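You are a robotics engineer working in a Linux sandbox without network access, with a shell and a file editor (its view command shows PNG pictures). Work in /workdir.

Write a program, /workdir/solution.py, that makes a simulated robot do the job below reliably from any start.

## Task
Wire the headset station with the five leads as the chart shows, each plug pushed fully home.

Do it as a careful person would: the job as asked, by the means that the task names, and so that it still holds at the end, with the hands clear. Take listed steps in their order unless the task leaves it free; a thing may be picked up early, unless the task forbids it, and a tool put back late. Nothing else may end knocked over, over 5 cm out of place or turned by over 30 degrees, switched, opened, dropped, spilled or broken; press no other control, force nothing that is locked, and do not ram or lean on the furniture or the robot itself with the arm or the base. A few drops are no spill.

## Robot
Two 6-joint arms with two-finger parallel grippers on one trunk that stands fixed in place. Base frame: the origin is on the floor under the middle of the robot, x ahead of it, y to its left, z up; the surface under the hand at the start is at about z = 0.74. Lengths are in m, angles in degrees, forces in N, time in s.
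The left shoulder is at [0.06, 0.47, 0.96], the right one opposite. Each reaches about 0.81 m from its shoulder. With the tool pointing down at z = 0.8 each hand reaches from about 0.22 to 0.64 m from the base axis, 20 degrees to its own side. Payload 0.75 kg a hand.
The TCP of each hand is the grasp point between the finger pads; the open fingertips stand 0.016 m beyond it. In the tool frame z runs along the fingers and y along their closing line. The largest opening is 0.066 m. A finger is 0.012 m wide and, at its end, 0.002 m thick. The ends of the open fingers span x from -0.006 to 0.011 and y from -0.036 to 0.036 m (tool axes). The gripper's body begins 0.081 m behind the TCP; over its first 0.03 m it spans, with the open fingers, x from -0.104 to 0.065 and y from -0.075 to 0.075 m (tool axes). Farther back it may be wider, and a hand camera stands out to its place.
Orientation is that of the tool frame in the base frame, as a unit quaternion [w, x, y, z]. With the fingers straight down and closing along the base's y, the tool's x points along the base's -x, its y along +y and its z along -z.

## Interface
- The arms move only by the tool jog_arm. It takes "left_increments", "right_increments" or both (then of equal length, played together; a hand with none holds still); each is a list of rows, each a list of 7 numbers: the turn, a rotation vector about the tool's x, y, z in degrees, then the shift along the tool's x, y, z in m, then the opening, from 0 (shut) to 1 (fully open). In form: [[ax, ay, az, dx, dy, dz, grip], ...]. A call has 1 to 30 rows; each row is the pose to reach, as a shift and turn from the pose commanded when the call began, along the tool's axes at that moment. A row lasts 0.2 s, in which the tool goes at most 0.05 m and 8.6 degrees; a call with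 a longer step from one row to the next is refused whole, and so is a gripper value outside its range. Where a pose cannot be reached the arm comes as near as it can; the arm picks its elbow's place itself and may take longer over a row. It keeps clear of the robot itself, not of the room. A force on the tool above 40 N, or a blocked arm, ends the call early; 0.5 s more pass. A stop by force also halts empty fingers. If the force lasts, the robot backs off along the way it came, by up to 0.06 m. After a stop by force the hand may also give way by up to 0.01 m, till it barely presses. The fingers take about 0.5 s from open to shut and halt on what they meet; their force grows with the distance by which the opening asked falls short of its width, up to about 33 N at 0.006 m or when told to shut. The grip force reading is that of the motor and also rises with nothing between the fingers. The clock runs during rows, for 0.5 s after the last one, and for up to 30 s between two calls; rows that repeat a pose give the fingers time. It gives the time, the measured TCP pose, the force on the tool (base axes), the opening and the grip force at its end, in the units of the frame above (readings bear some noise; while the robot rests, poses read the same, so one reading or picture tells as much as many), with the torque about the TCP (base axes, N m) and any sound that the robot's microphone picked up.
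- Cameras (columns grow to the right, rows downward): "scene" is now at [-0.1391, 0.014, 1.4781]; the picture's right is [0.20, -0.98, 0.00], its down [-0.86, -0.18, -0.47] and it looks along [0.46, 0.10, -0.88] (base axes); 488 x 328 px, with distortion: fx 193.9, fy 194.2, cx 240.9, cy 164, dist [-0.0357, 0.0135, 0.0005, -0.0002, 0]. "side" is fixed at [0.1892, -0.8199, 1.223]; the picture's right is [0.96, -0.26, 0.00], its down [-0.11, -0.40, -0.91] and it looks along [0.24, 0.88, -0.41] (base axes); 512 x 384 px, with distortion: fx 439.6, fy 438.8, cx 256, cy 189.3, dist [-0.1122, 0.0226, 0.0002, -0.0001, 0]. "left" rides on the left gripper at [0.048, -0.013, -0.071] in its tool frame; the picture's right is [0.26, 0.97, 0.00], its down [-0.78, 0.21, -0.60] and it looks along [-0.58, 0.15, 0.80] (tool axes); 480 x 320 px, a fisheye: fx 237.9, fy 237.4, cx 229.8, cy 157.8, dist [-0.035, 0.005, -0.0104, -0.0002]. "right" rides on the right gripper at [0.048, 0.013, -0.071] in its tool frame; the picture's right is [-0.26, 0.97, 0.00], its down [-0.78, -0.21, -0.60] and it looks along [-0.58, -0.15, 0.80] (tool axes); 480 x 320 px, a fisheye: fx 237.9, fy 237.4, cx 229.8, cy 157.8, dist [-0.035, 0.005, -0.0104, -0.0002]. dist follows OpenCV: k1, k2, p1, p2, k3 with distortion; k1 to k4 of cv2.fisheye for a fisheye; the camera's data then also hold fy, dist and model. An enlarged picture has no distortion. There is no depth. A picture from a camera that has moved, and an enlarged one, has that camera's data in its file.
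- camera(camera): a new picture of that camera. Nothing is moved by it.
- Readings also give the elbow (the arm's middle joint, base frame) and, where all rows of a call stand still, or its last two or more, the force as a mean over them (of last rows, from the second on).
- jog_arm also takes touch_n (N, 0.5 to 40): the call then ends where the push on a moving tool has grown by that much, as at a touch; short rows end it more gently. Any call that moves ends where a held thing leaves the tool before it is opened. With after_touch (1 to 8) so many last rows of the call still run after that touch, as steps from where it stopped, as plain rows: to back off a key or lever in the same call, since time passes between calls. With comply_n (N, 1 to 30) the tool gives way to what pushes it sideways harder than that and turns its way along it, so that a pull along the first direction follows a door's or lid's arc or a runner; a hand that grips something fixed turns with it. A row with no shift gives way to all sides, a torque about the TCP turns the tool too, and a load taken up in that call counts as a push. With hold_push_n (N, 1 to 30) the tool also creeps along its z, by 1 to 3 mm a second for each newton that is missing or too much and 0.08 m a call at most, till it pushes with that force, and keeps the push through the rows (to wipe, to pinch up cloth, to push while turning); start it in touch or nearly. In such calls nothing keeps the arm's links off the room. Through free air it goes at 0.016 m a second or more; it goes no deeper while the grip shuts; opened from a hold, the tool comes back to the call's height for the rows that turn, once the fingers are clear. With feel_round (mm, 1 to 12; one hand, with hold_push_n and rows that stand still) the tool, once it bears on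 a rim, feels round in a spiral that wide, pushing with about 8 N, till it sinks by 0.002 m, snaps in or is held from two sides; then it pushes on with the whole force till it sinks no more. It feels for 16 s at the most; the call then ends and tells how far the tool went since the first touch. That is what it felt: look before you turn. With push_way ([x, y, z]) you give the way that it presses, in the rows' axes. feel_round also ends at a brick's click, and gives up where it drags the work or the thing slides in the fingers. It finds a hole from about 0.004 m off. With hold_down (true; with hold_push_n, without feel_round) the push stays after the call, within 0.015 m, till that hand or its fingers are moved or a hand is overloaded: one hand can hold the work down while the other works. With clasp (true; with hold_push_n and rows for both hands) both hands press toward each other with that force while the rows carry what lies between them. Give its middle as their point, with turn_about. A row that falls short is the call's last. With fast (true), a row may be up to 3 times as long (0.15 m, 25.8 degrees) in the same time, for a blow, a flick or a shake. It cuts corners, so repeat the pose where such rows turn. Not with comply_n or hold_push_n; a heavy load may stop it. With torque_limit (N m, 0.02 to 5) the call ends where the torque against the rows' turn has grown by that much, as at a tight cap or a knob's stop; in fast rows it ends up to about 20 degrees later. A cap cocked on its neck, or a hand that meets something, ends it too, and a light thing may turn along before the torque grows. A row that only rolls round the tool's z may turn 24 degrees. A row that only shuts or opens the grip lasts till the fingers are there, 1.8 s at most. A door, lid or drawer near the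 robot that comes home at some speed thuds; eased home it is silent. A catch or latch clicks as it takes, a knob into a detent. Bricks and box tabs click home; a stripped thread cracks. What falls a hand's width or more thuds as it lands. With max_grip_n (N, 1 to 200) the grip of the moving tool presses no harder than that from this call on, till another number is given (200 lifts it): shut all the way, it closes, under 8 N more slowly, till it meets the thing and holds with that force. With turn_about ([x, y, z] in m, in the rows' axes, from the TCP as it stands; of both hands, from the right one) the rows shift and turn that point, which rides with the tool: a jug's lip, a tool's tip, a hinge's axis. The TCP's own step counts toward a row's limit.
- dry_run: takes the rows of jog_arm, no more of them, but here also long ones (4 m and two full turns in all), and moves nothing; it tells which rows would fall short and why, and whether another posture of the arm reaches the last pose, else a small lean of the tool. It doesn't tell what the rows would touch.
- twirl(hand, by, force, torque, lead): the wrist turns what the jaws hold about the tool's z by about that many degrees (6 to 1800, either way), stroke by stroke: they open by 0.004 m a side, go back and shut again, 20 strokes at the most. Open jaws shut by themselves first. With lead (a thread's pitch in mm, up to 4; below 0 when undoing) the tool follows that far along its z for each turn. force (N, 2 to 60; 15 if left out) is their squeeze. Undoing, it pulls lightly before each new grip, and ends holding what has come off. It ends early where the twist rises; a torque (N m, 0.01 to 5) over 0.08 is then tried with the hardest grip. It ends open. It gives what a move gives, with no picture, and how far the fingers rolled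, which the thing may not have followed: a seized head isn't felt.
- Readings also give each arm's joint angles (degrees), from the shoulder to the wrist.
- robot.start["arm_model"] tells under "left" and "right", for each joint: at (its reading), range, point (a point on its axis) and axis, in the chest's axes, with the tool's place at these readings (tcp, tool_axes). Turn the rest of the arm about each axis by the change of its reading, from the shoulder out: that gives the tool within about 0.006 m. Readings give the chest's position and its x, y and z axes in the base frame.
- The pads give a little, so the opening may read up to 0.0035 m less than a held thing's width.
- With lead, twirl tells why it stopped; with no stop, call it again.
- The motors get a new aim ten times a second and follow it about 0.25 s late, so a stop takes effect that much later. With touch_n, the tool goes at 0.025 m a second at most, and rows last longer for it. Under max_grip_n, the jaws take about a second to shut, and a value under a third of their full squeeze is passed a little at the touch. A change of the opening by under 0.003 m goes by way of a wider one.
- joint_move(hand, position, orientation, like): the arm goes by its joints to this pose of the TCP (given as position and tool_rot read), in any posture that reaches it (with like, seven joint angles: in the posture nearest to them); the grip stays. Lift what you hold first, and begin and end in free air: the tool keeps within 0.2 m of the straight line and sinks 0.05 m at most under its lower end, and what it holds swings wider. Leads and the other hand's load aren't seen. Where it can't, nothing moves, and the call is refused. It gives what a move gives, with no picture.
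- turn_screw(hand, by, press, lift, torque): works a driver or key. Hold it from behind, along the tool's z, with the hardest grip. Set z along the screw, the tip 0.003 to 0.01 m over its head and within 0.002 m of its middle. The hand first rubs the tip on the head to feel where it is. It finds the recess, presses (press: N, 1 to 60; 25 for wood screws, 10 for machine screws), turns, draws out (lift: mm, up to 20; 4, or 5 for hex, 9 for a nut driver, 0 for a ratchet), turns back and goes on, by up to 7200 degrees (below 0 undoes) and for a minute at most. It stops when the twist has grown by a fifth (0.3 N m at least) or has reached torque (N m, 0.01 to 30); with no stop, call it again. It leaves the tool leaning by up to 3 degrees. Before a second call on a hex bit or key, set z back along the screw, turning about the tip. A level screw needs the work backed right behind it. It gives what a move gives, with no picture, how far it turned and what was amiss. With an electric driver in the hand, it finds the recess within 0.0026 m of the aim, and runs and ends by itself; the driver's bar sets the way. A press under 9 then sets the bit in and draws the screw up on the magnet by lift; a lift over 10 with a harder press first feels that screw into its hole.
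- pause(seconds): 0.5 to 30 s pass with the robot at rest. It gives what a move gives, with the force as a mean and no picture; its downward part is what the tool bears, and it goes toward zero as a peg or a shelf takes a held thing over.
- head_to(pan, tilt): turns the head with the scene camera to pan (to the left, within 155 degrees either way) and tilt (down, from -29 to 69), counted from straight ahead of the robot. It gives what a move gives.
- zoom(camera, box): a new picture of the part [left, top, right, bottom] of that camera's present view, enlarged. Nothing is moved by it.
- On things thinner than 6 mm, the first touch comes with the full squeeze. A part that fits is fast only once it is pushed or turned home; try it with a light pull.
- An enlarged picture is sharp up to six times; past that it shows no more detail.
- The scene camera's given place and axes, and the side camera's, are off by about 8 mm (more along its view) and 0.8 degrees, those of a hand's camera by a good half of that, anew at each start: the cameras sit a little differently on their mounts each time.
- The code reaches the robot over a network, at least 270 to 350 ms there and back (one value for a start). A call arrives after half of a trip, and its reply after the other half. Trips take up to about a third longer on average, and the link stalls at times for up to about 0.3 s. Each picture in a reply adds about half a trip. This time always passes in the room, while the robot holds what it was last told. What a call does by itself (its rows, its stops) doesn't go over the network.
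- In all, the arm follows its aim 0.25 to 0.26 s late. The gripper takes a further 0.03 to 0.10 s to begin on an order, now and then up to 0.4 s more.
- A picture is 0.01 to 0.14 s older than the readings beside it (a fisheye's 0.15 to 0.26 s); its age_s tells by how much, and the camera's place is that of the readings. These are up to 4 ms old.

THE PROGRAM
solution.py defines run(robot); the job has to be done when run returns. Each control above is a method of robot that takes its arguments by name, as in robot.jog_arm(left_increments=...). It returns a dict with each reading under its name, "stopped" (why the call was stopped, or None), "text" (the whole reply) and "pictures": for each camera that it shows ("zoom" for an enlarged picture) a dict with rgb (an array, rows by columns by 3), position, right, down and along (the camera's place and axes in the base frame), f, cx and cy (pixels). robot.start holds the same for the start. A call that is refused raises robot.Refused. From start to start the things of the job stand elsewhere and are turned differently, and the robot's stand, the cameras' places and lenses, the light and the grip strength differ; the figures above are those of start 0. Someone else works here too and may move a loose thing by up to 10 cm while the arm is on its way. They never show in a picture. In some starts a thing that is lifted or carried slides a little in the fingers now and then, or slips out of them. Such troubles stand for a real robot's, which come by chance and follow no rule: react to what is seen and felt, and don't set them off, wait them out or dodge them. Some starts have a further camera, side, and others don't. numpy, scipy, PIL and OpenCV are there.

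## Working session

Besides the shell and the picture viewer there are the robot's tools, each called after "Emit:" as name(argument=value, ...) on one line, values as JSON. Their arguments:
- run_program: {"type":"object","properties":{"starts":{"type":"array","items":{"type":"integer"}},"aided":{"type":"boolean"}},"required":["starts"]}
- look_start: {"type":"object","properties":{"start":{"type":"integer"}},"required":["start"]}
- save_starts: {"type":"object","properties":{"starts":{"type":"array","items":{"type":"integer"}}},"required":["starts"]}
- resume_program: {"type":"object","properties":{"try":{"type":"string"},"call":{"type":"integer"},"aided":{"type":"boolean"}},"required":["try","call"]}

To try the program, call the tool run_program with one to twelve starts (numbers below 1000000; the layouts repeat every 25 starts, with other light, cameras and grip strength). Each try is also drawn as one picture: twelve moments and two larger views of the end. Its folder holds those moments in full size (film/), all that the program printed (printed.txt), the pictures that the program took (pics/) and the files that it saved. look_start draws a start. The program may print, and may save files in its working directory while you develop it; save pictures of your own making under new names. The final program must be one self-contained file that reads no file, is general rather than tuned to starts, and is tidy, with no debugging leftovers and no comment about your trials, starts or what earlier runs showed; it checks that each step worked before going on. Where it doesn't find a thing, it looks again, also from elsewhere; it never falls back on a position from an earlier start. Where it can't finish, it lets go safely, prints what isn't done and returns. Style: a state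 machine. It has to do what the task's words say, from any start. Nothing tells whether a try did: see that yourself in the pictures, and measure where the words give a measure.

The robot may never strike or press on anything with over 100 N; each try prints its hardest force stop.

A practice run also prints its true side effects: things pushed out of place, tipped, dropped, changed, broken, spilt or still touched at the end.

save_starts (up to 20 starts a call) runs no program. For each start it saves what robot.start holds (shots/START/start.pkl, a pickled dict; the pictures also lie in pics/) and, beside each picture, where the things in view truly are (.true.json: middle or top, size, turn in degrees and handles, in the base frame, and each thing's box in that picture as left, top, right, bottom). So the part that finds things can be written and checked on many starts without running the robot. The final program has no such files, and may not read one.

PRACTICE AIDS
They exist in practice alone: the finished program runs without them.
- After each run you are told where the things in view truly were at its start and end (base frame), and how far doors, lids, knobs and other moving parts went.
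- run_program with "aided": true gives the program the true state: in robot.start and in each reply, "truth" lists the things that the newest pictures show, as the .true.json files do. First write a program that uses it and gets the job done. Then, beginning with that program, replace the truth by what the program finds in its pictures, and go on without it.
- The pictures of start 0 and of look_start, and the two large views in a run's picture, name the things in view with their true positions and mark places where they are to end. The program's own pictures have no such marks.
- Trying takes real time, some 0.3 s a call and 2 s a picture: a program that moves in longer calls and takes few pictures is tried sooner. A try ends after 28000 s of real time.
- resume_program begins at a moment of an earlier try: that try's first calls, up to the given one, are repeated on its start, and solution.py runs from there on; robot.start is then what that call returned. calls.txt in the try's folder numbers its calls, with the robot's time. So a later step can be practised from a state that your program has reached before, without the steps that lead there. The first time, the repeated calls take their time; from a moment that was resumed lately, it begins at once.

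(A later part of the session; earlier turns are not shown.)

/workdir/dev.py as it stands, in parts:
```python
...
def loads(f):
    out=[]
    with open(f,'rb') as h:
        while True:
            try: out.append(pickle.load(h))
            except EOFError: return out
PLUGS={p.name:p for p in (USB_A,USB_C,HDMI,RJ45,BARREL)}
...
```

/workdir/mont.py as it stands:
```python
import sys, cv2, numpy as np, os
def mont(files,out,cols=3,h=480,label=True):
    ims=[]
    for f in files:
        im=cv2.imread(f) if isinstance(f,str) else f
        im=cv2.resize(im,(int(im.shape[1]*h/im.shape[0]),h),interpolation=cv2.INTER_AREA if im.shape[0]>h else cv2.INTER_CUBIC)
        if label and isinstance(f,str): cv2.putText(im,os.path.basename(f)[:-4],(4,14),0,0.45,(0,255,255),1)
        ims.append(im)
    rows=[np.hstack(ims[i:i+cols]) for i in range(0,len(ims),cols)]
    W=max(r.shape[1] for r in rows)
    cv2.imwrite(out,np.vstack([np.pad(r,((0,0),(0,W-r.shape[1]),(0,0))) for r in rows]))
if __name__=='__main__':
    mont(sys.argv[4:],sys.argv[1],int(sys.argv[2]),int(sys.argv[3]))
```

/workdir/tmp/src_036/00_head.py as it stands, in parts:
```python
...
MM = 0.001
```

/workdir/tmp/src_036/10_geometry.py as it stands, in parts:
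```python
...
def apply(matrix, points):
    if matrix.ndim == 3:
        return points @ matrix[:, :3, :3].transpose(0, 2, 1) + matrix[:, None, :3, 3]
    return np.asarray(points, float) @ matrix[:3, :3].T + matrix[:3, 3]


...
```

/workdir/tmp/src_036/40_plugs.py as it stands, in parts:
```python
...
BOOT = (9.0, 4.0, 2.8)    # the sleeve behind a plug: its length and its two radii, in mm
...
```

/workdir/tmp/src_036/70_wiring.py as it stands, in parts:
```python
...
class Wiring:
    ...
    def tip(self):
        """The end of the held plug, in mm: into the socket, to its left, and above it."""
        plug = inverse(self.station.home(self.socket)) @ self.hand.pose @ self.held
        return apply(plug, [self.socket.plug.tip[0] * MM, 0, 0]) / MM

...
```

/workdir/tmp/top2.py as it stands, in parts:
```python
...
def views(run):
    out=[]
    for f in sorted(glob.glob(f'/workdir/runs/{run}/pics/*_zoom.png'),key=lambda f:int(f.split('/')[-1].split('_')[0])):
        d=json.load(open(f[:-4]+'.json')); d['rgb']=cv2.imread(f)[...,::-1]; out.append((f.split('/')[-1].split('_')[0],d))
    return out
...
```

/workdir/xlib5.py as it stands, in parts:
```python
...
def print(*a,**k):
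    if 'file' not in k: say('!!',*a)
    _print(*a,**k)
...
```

View /workdir/tmp/m.png

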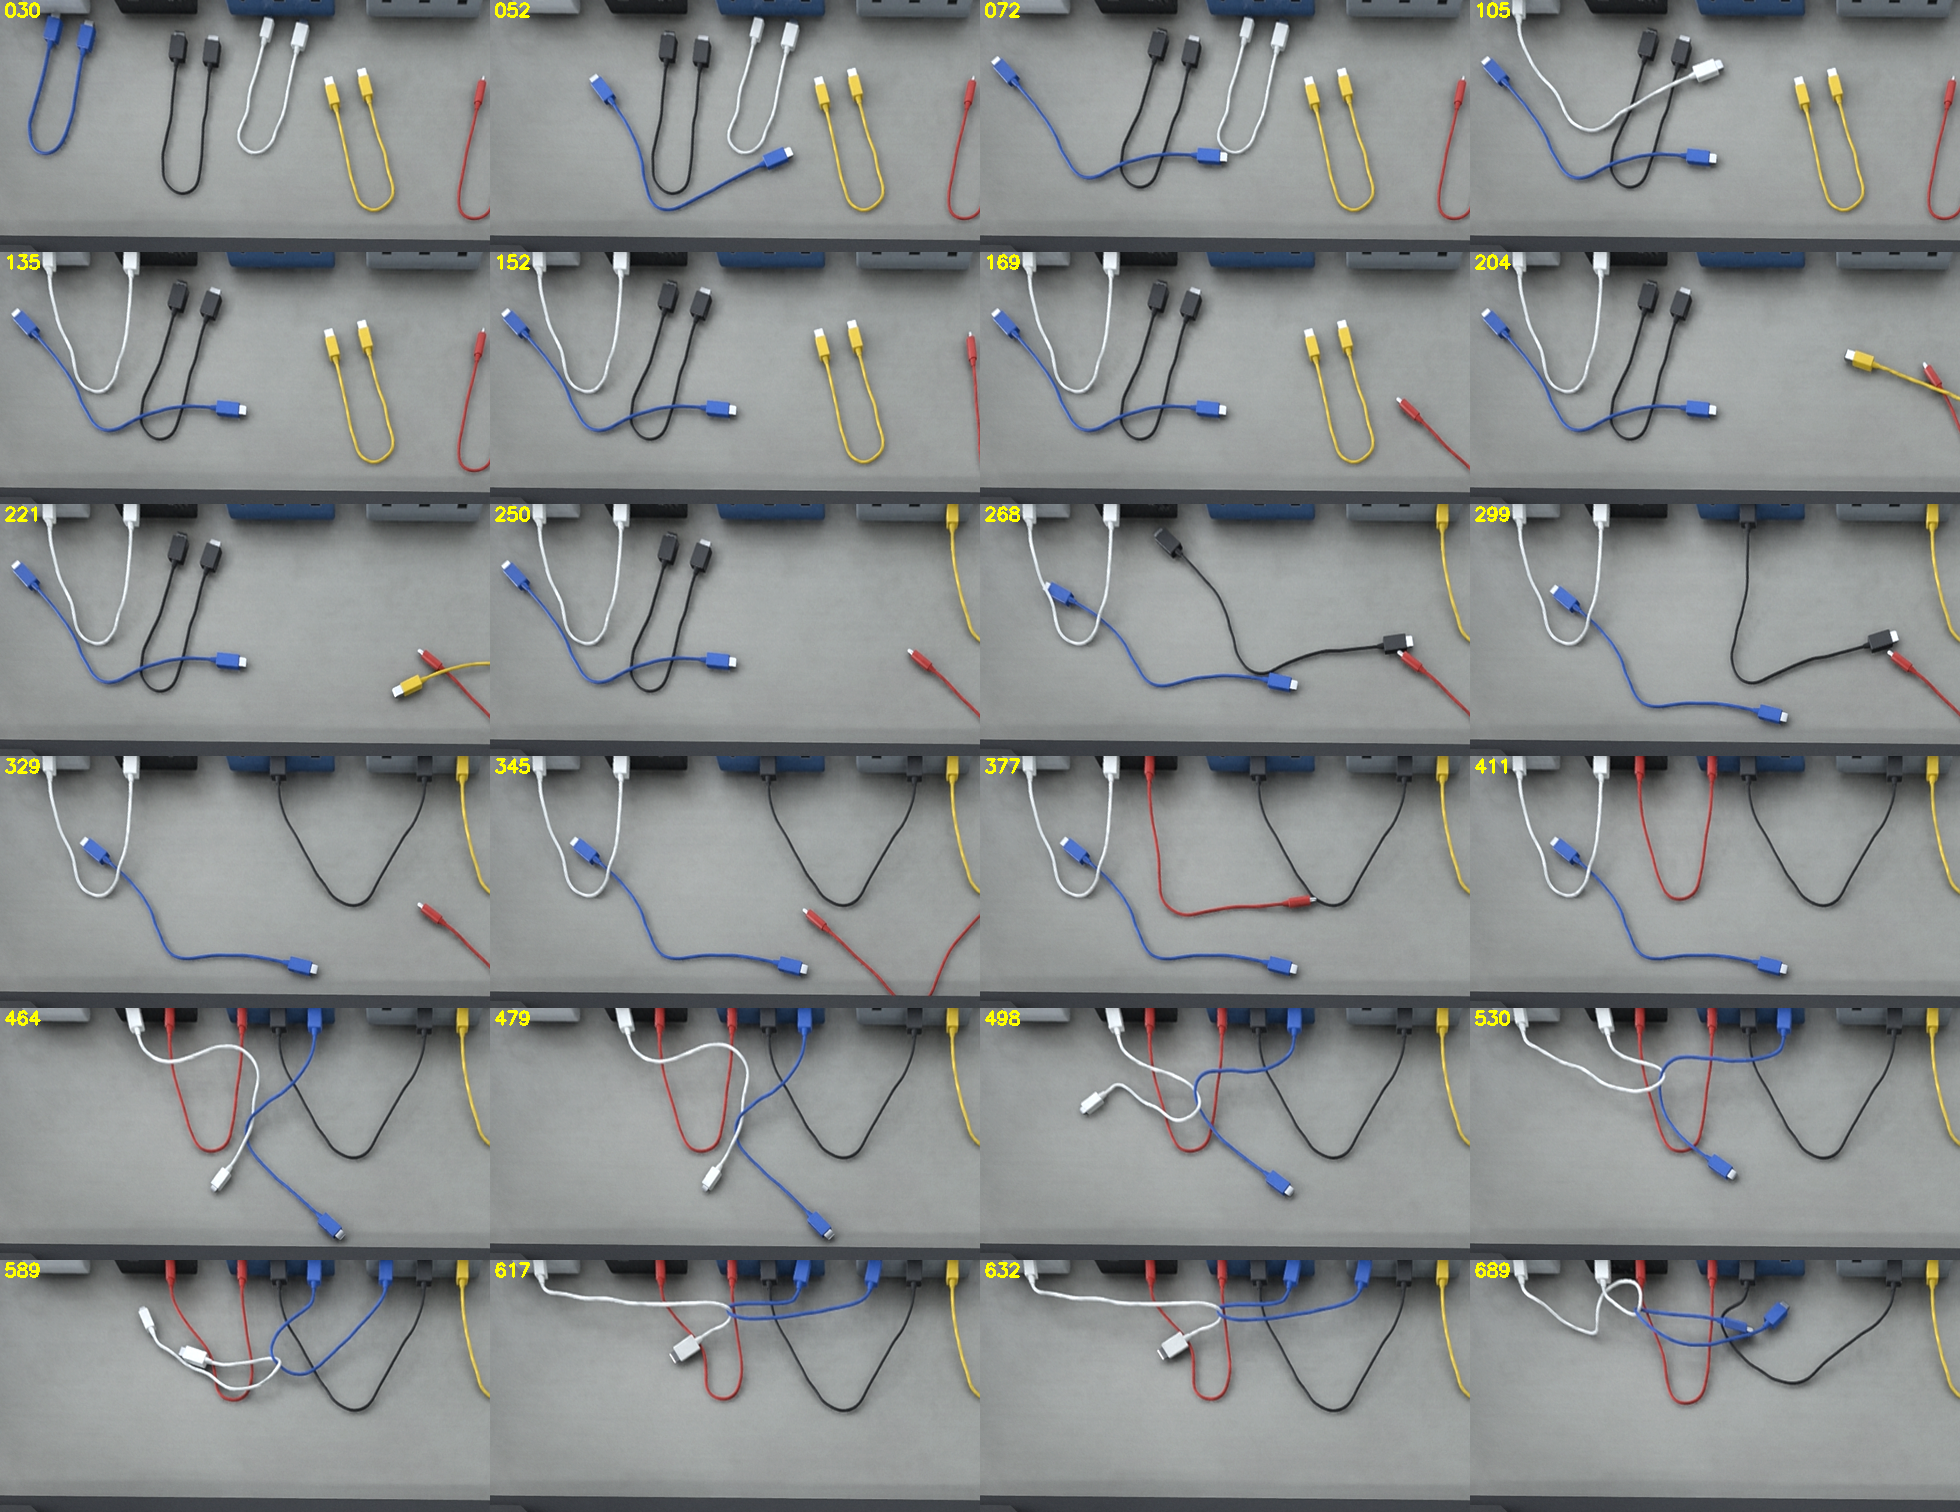

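```bash
cd /workdir && export OMP_NUM_THREADS=1 OPENBLAS_NUM_THREADS=1; python3 tmp/top2.py 037_start207 0 24 -0.45 0.4; cp tmp/m.png tmp/m1.png; python3 tmp/top2.py 037_start202 8 32 -0.45 0.4
```

```text
(no output)
```

View /workdir/tmp/m1.png

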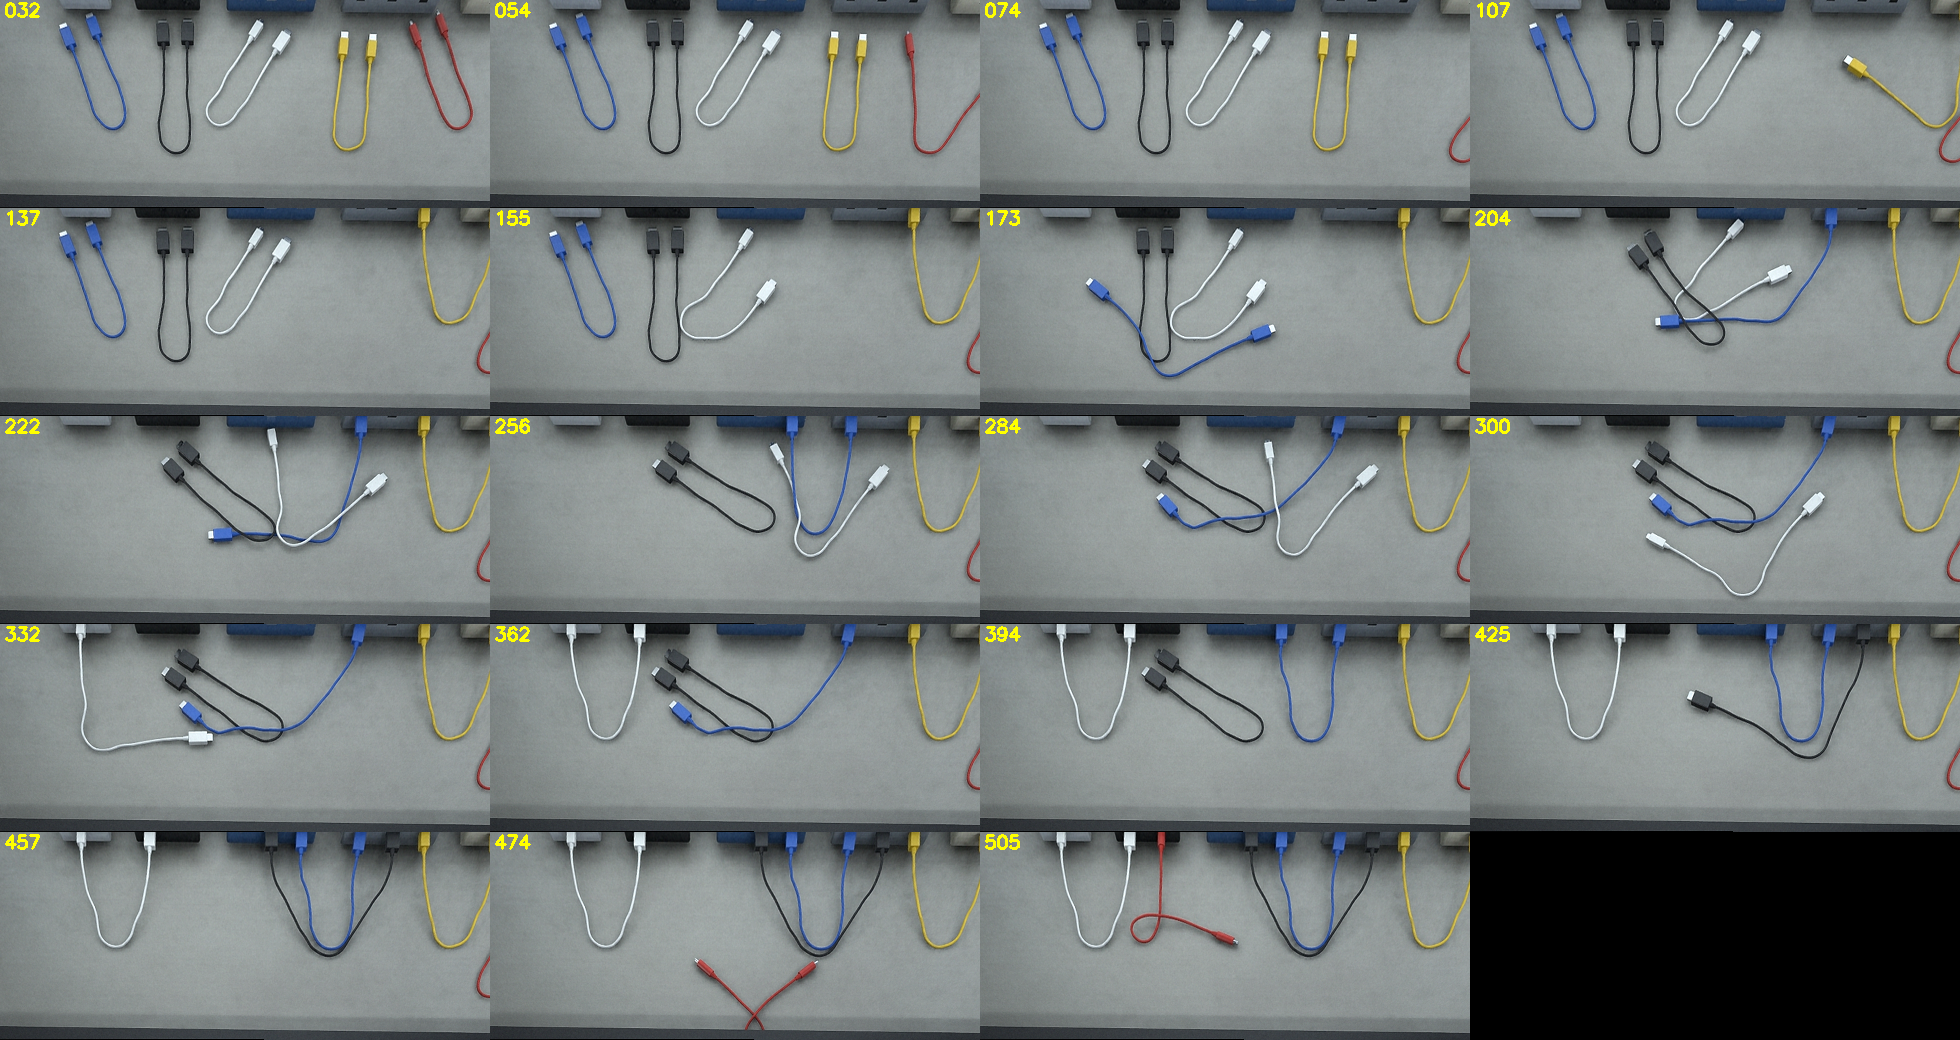

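View /workdir/tmp/m.png

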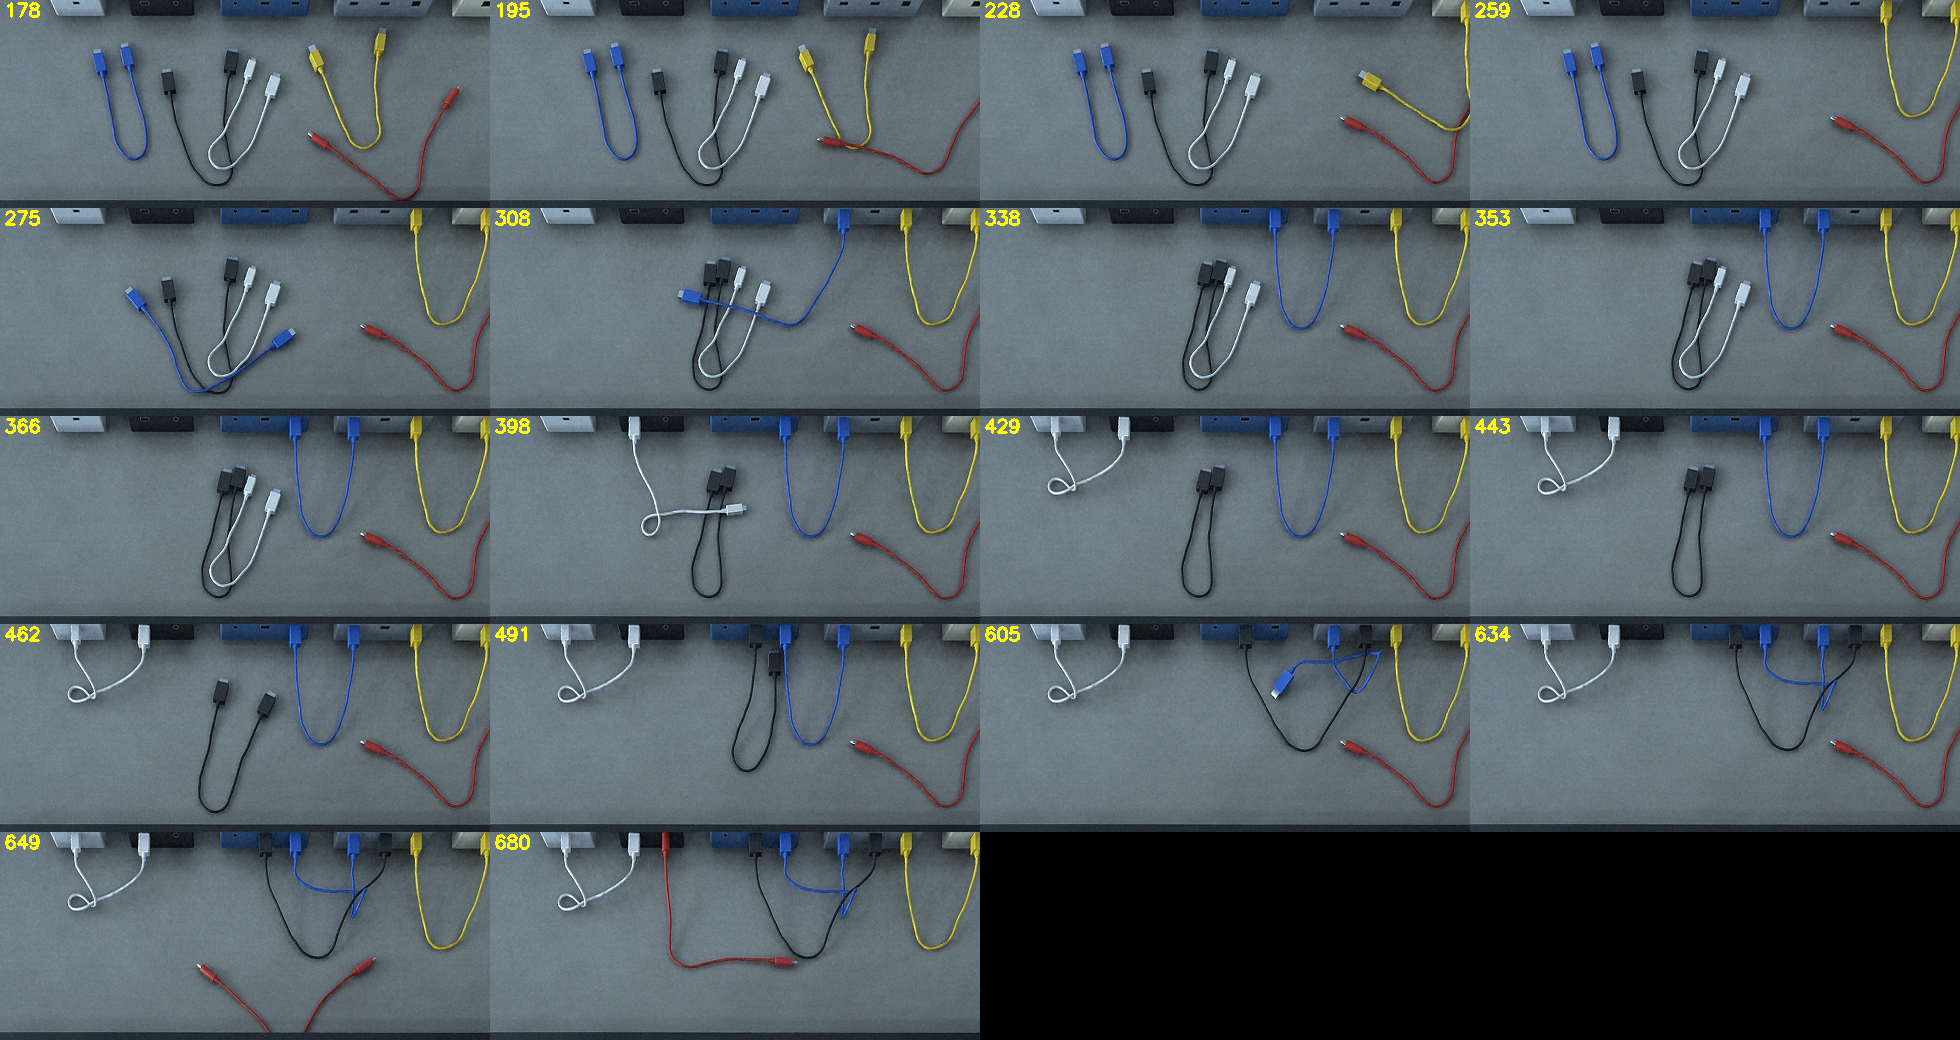

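```bash
cd /workdir && export OMP_NUM_THREADS=1 OPENBLAS_NUM_THREADS=1; cat > tmp/pics.py <<'EOF'
import sys,glob,cv2,numpy as np
run=sys.argv[1]; a,b,cols,size=map(int,sys.argv[2:6]); ims=[]
for f in sorted(glob.glob(f'/workdir/runs/{run}/pics/*_zoom.png'),key=lambda f:int(f.split('/')[-1].split('_')[0])):
    n=int(f.split('/')[-1].split('_')[0]); im=cv2.imread(f)
    if a<=n<=b and im.shape[0]>400:
        im=cv2.resize(np.clip(im*1.3,0,255).astype(np.uint8),(size,size),interpolation=cv2.INTER_AREA)[::-1,::-1].copy(); cv2.putText(im,str(n),(3,16),0,0.6,(0,255,255),2); ims.append(im)
while len(ims)%cols: ims.append(0*ims[0])
cv2.imwrite('/workdir/tmp/m.png',np.vstack([np.hstack(ims[i:i+cols]) for i in range(0,len(ims),cols)]))
EOF
python3 tmp/pics.py 037_start207 257 284 5 380; cp tmp/m.png tmp/m1.png; python3 tmp/pics.py 037_start207 530 999 5 380
```

```text
(no output)
```

View /workdir/tmp/m1.png

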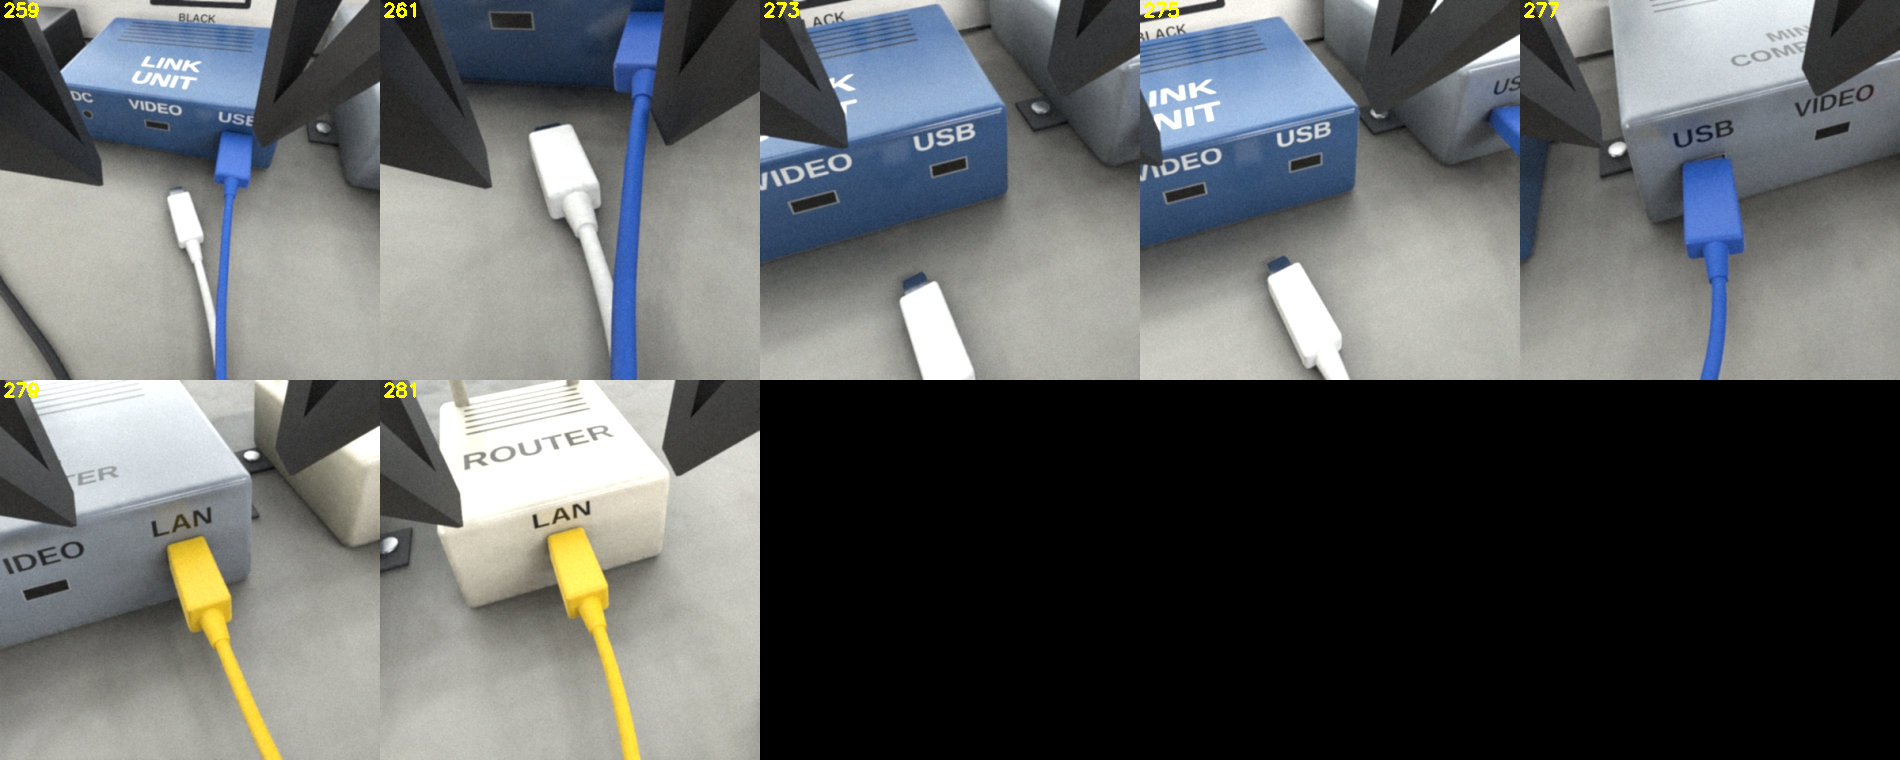

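View /workdir/tmp/m.png

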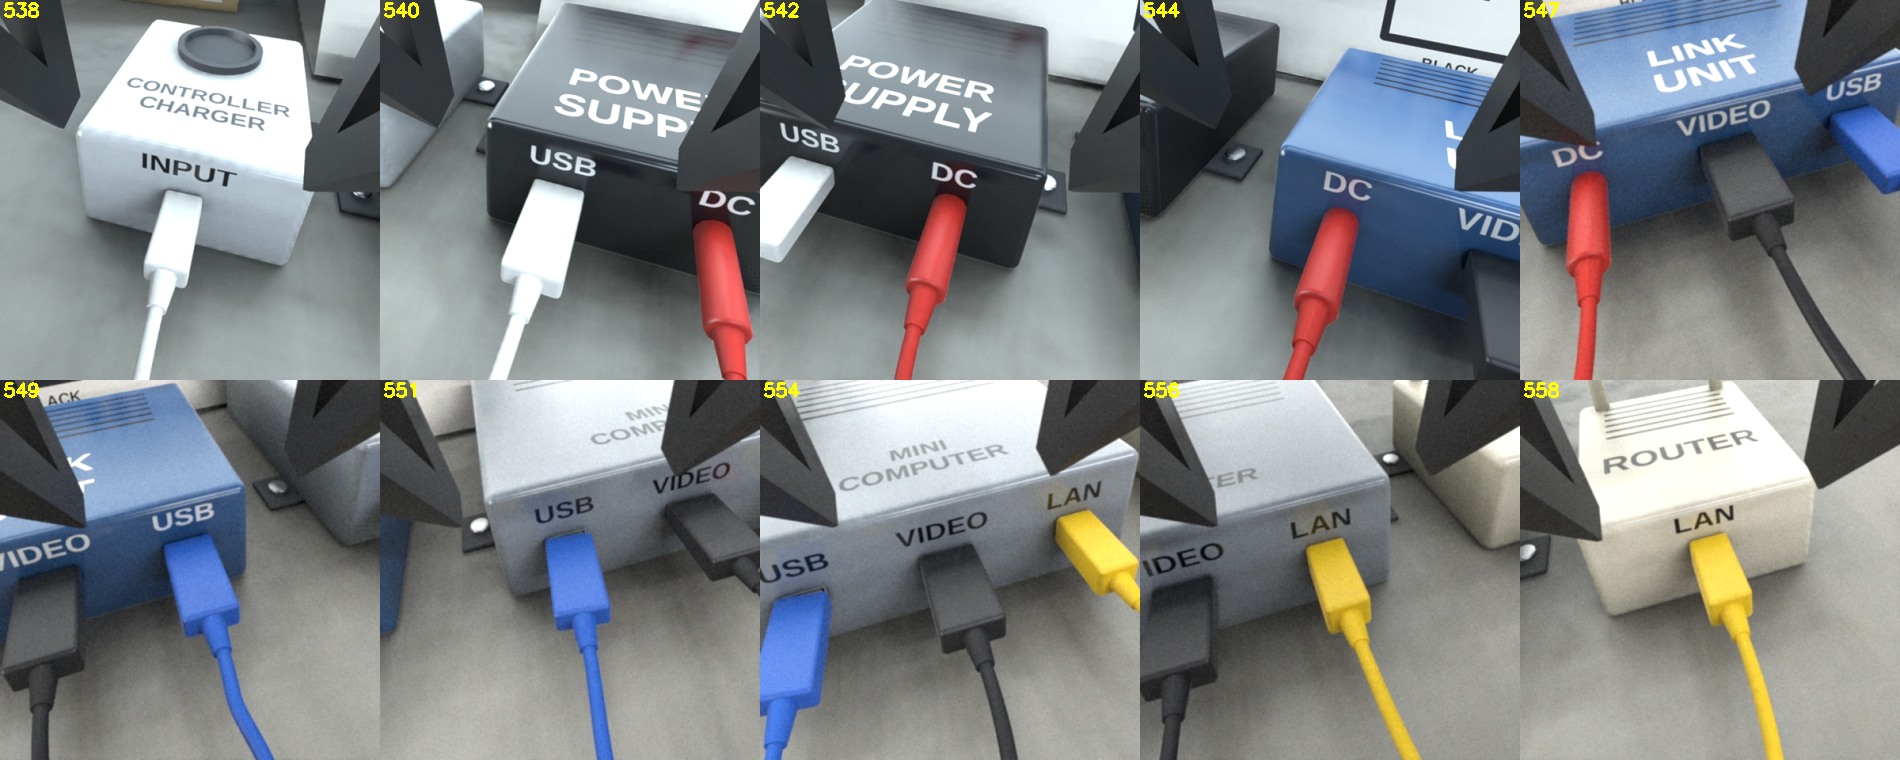

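```bash
cd /workdir && export OMP_NUM_THREADS=1 OPENBLAS_NUM_THREADS=1; ls runs/037_start207; cat tmp/depth.py; cat > tmp/gap1.py <<'EOF'
import sys; sys.path.insert(0,'/workdir'); sys.path.insert(0,'/workdir/tmp')
from dev import *
import dev
rows=[]
for d in sorted(glob.glob('/workdir/runs/036_*')+glob.glob('/workdir/runs/03[1345]_*')):
    if not os.path.exists(d+'/out.txt'): continue
    for l in open(d+'/out.txt'):
        m=re.match(r'\s+gap (\d+) (\S+) (\S+) (\d+) \[(.*)\] (\S+)',l)
        if not m or m[6]=='None': continue
        n=int(m[1]); s6=np.array(m[5].split(),float); f=glob.glob(f'{d}/v/{n:03d}_*.pkl')[0]
        name,v,a,truth=[r for r in loads(f) if r[0]=='gap'][0]; P=v['pose']@a[1]; plug=PLUGS[m[2]]
        mid=apply(P,[(plug.tip[0]-BOOT[0]-plug.body[0])/2*MM,0,0]); T=[t for t in truth or [] if 'plug' in t['name']]
        if not T: continue
        t=min(T,key=lambda t:np.linalg.norm(mid-t['centre'])); x=t['centre'][0]*1000; nom={'RJ45':523,'barrel':520}.get(m[2],519); nom-=50*(x<495)
        rows.append((d[-14:],n,m[2],float(m[3]),float(m[6]),s6[5],s6[4],nom-x,(t['yaw']+180)%180-90))
pickle.dump(rows,open('/workdir/tmp/gap1.pkl','wb'))
for name in PLUGS:
    R=np.array([r[3:] for r in rows if r[2]==name]); ok=np.abs(R[:,4])<0.6
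    print(name,len(R),'flush: gap pct',np.percentile(R[ok,1],[0,5,50,95,100]),'yaw err',np.percentile((R[:,2]-R[:,5])[ok],[0,5,50,95,100]))
for r in rows:
    if r[4]>0.4 or r[7]>0.9 or abs(r[8])>4 or abs(r[5])>4.5: print(r[0],r[1],r[2],'share %.2f gap %.1f yaw %.1f pitch %.1f | true short %.1f yaw %.0f'%r[3:])
EOF
python3 tmp/gap1.py
```

```text
calls.txt
film
film.png
pics
printed.txt
solution.py
import sys; sys.path.insert(0,'/workdir')
from dev import *
import re
rows=[]
for run in sorted(glob.glob('/workdir/runs/02[5-9]_start*')+glob.glob('/workdir/runs/03[01]_start*'))+sys.argv[1:]:
    if not os.path.exists(run+'/out.txt'): continue
    T=open(run+'/out.txt').read()
    if T.count('!!')>4 or 'pop' in T: continue
    fs=sorted(glob.glob(run+'/v/*inspect.pkl'))
    if len(fs)<10: continue
    # last push per socket
    last={}
    sock=None
    for blk in re.split(r'\n(?=\[\d+ t)',T):
        m=re.match(r'\[\d+ t\d+ r\d+\] (\w+) ?(.*?)( Hold|\n|$)',blk)
        if not m: continue
        if m[1]=='grasp': sock=m[2]
        if m[1]=='push' and 'snap' in blk:
            tips=re.findall(r'tip (\d+) \[\s*(\S+)\s+(\S+)\s+(\S+)\s*\] F \[\s*(\S+)',blk)
            last[sock]=(len(tips),float(tips[-1][1]),float(tips[-2][1]),float(tips[-1][4]))
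    pl={}
    for f in fs[-12:]:
        for name,v,args,truth in loads(f)[:1]:
            for t in truth or []:
                if 'plug' in t['name']: pl[(t['name'],round(t['centre'][1]*1000/20))]=t
    ps=sorted({tuple(np.round(np.array(t['centre'])/0.001,1)):t for t in pl.values()}.values(),key=lambda t:-t['centre'][1])
    if len(ps)!=10: continue
    order=sorted(CHART,key=lambda s:(list(DEVICES).index(s.device.name),-s.port.y))
    for s,t in zip(order,ps):
        if str(s) in last:
            x=t['centre'][0]*1000; x=x-50*(x>495)
            rows.append((s.plug.name,x,last[str(s)][1]-s.plug.tip[0],last[str(s)][2]-s.plug.tip[0],last[str(s)][3],abs(wrapped(t['yaw']+90))%180))
print(t)
for n in PLUGS:
    R=np.array([r[1:] for r in rows if r[0]==n]); print(n,len(R),'x',np.unique(R[:,0].round(1),return_counts=True))
    for x in np.unique(R[:,0].round(0)):
        k=R[:,0].round(0)==x; print('   ',x,k.sum(),'tip',R[k,1].mean().round(2),R[k,1].std().round(2),'before',R[k,2].mean().round(2),'F',R[k,3].mean().round(1))
USB-A 67 flush: gap pct [-0.77 -0.68 -0.37 -0.04  0.14] yaw err [-0.9 -0.3  0.   0.5  0.8]
USB-C 21 flush: gap pct [-1.01 -0.58 -0.01  0.66  0.67] yaw err [-0.7  -0.62  0.2   0.68  0.9 ]
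HDMI 47 flush: gap pct [-1.4  -1.2  -0.7  -0.29 -0.19] yaw err [-0.6  -0.45  0.2   0.75  0.9 ]
RJ45 47 flush: gap pct [-0.88 -0.69  0.12  0.55  0.57] yaw err [-0.8 -0.7  0.1  0.5  0.7]
barrel 44 flush: gap pct [-0.78 -0.71 -0.42 -0.09  0.07] yaw err [-0.7  -0.7   0.1   0.52  0.6 ]
ns/031_start27 136 USB-A share 0.95 gap 0.2 yaw -0.6 pitch 2.0 | true short 1.0 yaw -1
ns/031_start27 138 barrel share 0.96 gap -0.0 yaw -0.8 pitch -1.1 | true short 1.0 yaw -1
ns/031_start27 139 HDMI share 0.86 gap -0.3 yaw 0.4 pitch -3.7 | true short 1.0 yaw 0
ns/031_start27 141 USB-A share 0.94 gap 0.5 yaw -2.9 pitch 0.6 | true short 1.0 yaw -3
ns/031_start27 142 HDMI share 0.80 gap 0.6 yaw -7.0 pitch 3.4 | true short 1.0 yaw -7
ns/031_start27 144 RJ45 share 0.94 gap 0.4 yaw -1.0 pitch 2.4 | true short 1.0 yaw 0
ns/031_start36 131 USB-A share 0.95 gap 0.8 yaw 0.7 pitch 1.6 | true short 1.0 yaw 1
ns/031_start36 133 RJ45 share 0.94 gap 0.6 yaw 0.3 pitch 0.1 | true short 0.0 yaw 0
ns/031_start49 130 barrel share 0.96 gap 1.3 yaw -3.3 pitch -2.0 | true short 1.0 yaw -2
ns/031_start49 131 HDMI share 0.82 gap -0.1 yaw 1.5 pitch -3.1 | true short 1.0 yaw 2
ns/031_start49 132 USB-A share 0.95 gap 0.5 yaw 4.9 pitch 0.8 | true short 1.0 yaw 5
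ns/031_start49 133 USB-A share 0.95 gap 1.3 yaw -3.0 pitch 1.9 | true short 2.0 yaw -3
ns/031_start49 134 HDMI share 0.80 gap 0.4 yaw -2.3 pitch 3.1 | true short 1.0 yaw -2
ns/031_start49 136 RJ45 share 0.94 gap 0.2 yaw -0.3 pitch 2.1 | true short 1.0 yaw 0
ns/031_start52 119 USB-C share 0.96 gap 0.6 yaw 9.2 pitch -0.8 | true short 0.0 yaw 9
ns/031_start52 121 HDMI share 0.84 gap 0.6 yaw 6.0 pitch 1.0 | true short 1.0 yaw 6
ns/031_start52 124 USB-A share 0.93 gap 0.7 yaw 5.1 pitch 0.9 | true short 1.0 yaw 5
ns/031_start52 126 RJ45 share 0.93 gap 0.7 yaw 0.2 pitch -0.5 | true short 1.0 yaw 0
ns/031_start52 127 RJ45 share 0.93 gap -0.0 yaw -0.7 pitch 1.8 | true short 1.0 yaw 0
ns/031_start52 137 USB-C share 0.96 gap 0.7 yaw 9.2 pitch -0.6 | true short 0.0 yaw 9
ns/031_start52 139 HDMI share 0.70 gap 0.7 yaw 5.5 pitch -2.2 | true short 1.0 yaw 6
ns/031_start52 141 USB-A share 0.92 gap 1.1 yaw -1.2 pitch -0.6 | true short 1.0 yaw -1
ns/031_start52 144 RJ45 share 0.93 gap 0.6 yaw 0.1 pitch -1.1 | true short 1.0 yaw 0
ns/031_start52 145 RJ45 share 0.93 gap -0.0 yaw -0.7 pitch 1.7 | true short 1.0 yaw 0
ns/031_start52 175 USB-C share 0.96 gap 0.7 yaw 9.0 pitch -0.5 | true short 0.0 yaw 9
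ns/031_start52 179 HDMI share 0.86 gap 0.8 yaw 6.1 pitch 0.3 | true short 1.0 yaw 7
ns/031_start52 180 USB-A share 0.92 gap 1.2 yaw 6.2 pitch -0.2 | true short 1.0 yaw 7
ns/031_start52 181 USB-A share 0.90 gap 1.1 yaw -1.4 pitch -0.4 | true short 1.0 yaw -1
ns/031_start52 183 RJ45 share 0.93 gap 0.7 yaw 0.3 pitch -0.8 | true short 1.0 yaw 0
ns/031_start52 184 RJ45 share 0.93 gap 0.0 yaw -0.9 pitch 2.1 | true short 1.0 yaw 0
ns/031_start73 122 barrel share 0.96 gap 0.4 yaw -0.3 pitch -0.4 | true short 1.0 yaw 0
ns/031_start73 123 HDMI share 0.88 gap -0.1 yaw 4.2 pitch -2.8 | true short 1.0 yaw 5
ns/031_start73 126 HDMI share 0.77 gap 0.1 yaw -2.0 pitch -1.9 | true short 1.0 yaw -3
ns/031_start73 127 RJ45 share 0.95 gap 0.9 yaw 1.1 pitch -0.7 | true short 1.0 yaw 1
ns/031_start73 128 RJ45 share 0.95 gap -0.2 yaw -0.3 pitch 1.5 | true short 1.0 yaw 0
ns/031_start77 144 barrel share 0.97 gap 0.0 yaw -0.0 pitch -1.9 | true short 1.0 yaw 0
ns/031_start77 147 USB-A share 0.95 gap 0.2 yaw 0.4 pitch 1.3 | true short 1.0 yaw 1
ns/031_start77 150 RJ45 share 0.94 gap 1.0 yaw 0.4 pitch -0.7 | true short 1.0 yaw 0
ns/031_start77 151 RJ45 share 0.96 gap -0.1 yaw -0.9 pitch 1.7 | true short 1.0 yaw 0
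ns/031_start98 132 USB-A share 0.95 gap 0.2 yaw -0.2 pitch 1.6 | true short 1.0 yaw 0
ns/031_start98 133 barrel share 0.96 gap 0.1 yaw 0.6 pitch -0.5 | true short 1.0 yaw 0
ns/031_start98 134 barrel share 0.96 gap -0.1 yaw -1.3 pitch -1.0 | true short 1.0 yaw -2
ns/031_start98 135 HDMI share 0.84 gap 0.1 yaw 4.4 pitch -3.9 | true short 1.0 yaw 5
ns/031_start98 136 USB-A share 0.95 gap 0.3 yaw 0.7 pitch 1.2 | true short 1.0 yaw 1
ns/031_start98 137 USB-A share 0.90 gap 0.6 yaw 0.4 pitch 2.1 | true short 1.0 yaw 0
ns/031_start98 138 HDMI share 0.83 gap 0.3 yaw -1.2 pitch -1.8 | true short 1.0 yaw -1
ns/031_start98 139 RJ45 share 0.93 gap 1.0 yaw 0.1 pitch 0.2 | true short 1.0 yaw 0
/036_start1029 128 RJ45 share 0.93 gap 0.6 yaw 0.2 pitch -0.2 | true short 0.0 yaw 0
/036_start1029 129 RJ45 share 0.94 gap -0.2 yaw 1.0 pitch 3.0 | true short 1.0 yaw 2
/036_start1074 146 HDMI share 0.86 gap -0.7 yaw 1.5 pitch -1.6 | true short 1.0 yaw 2
s/036_start111 94 HDMI share 0.79 gap -0.0 yaw -4.8 pitch -3.1 | true short 1.0 yaw -5
s/036_start111 97 RJ45 share 0.94 gap 3.0 yaw -9.5 pitch 1.9 | true short 4.0 yaw -9
s/036_start111 98 RJ45 share 0.94 gap 3.0 yaw -9.9 pitch 1.8 | true short 4.0 yaw -9
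s/036_start111 99 RJ45 share 0.94 gap 3.5 yaw -9.1 pitch 1.3 | true short 4.0 yaw -9
s/036_start111 100 RJ45 share 0.95 gap 3.3 yaw -9.1 pitch 1.6 | true short 4.0 yaw -9
s/036_start111 109 HDMI share 0.68 gap -0.1 yaw -5.0 pitch -3.3 | true short 1.0 yaw -5
s/036_start111 110 RJ45 share 0.93 gap -0.3 yaw -0.3 pitch 1.7 | true short 1.0 yaw 0
s/036_start111 136 USB-A share 0.89 gap -0.1 yaw 1.7 pitch 1.3 | true short 1.0 yaw 2
s/036_start111 144 HDMI share 0.68 gap -0.0 yaw -5.0 pitch -3.3 | true short 1.0 yaw -5
s/036_start111 215 USB-A share 0.86 gap 0.6 yaw 4.6 pitch -0.4 | true short 1.0 yaw 5
s/036_start111 221 HDMI share 0.76 gap 0.1 yaw -4.8 pitch -3.1 | true short 1.0 yaw -5
s/036_start114 98 USB-A share 0.95 gap 0.3 yaw -2.9 pitch -0.6 | true short 1.0 yaw -3
s/036_start114 100 barrel share 0.96 gap -0.2 yaw -2.1 pitch -0.9 | true short 1.0 yaw -3
s/036_start114 106 RJ45 share 0.93 gap -0.4 yaw -0.5 pitch 1.6 | true short 1.0 yaw 0
s/036_start118 121 RJ45 share 0.95 gap 0.5 yaw 0.0 pitch -0.0 | true short 0.0 yaw 0
s/036_start119 99 USB-C share 0.96 gap 0.2 yaw 4.9 pitch 0.2 | true short 0.0 yaw 5
s/036_start119 108 RJ45 share 0.93 gap -0.3 yaw -0.4 pitch 2.2 | true short 1.0 yaw 0
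```

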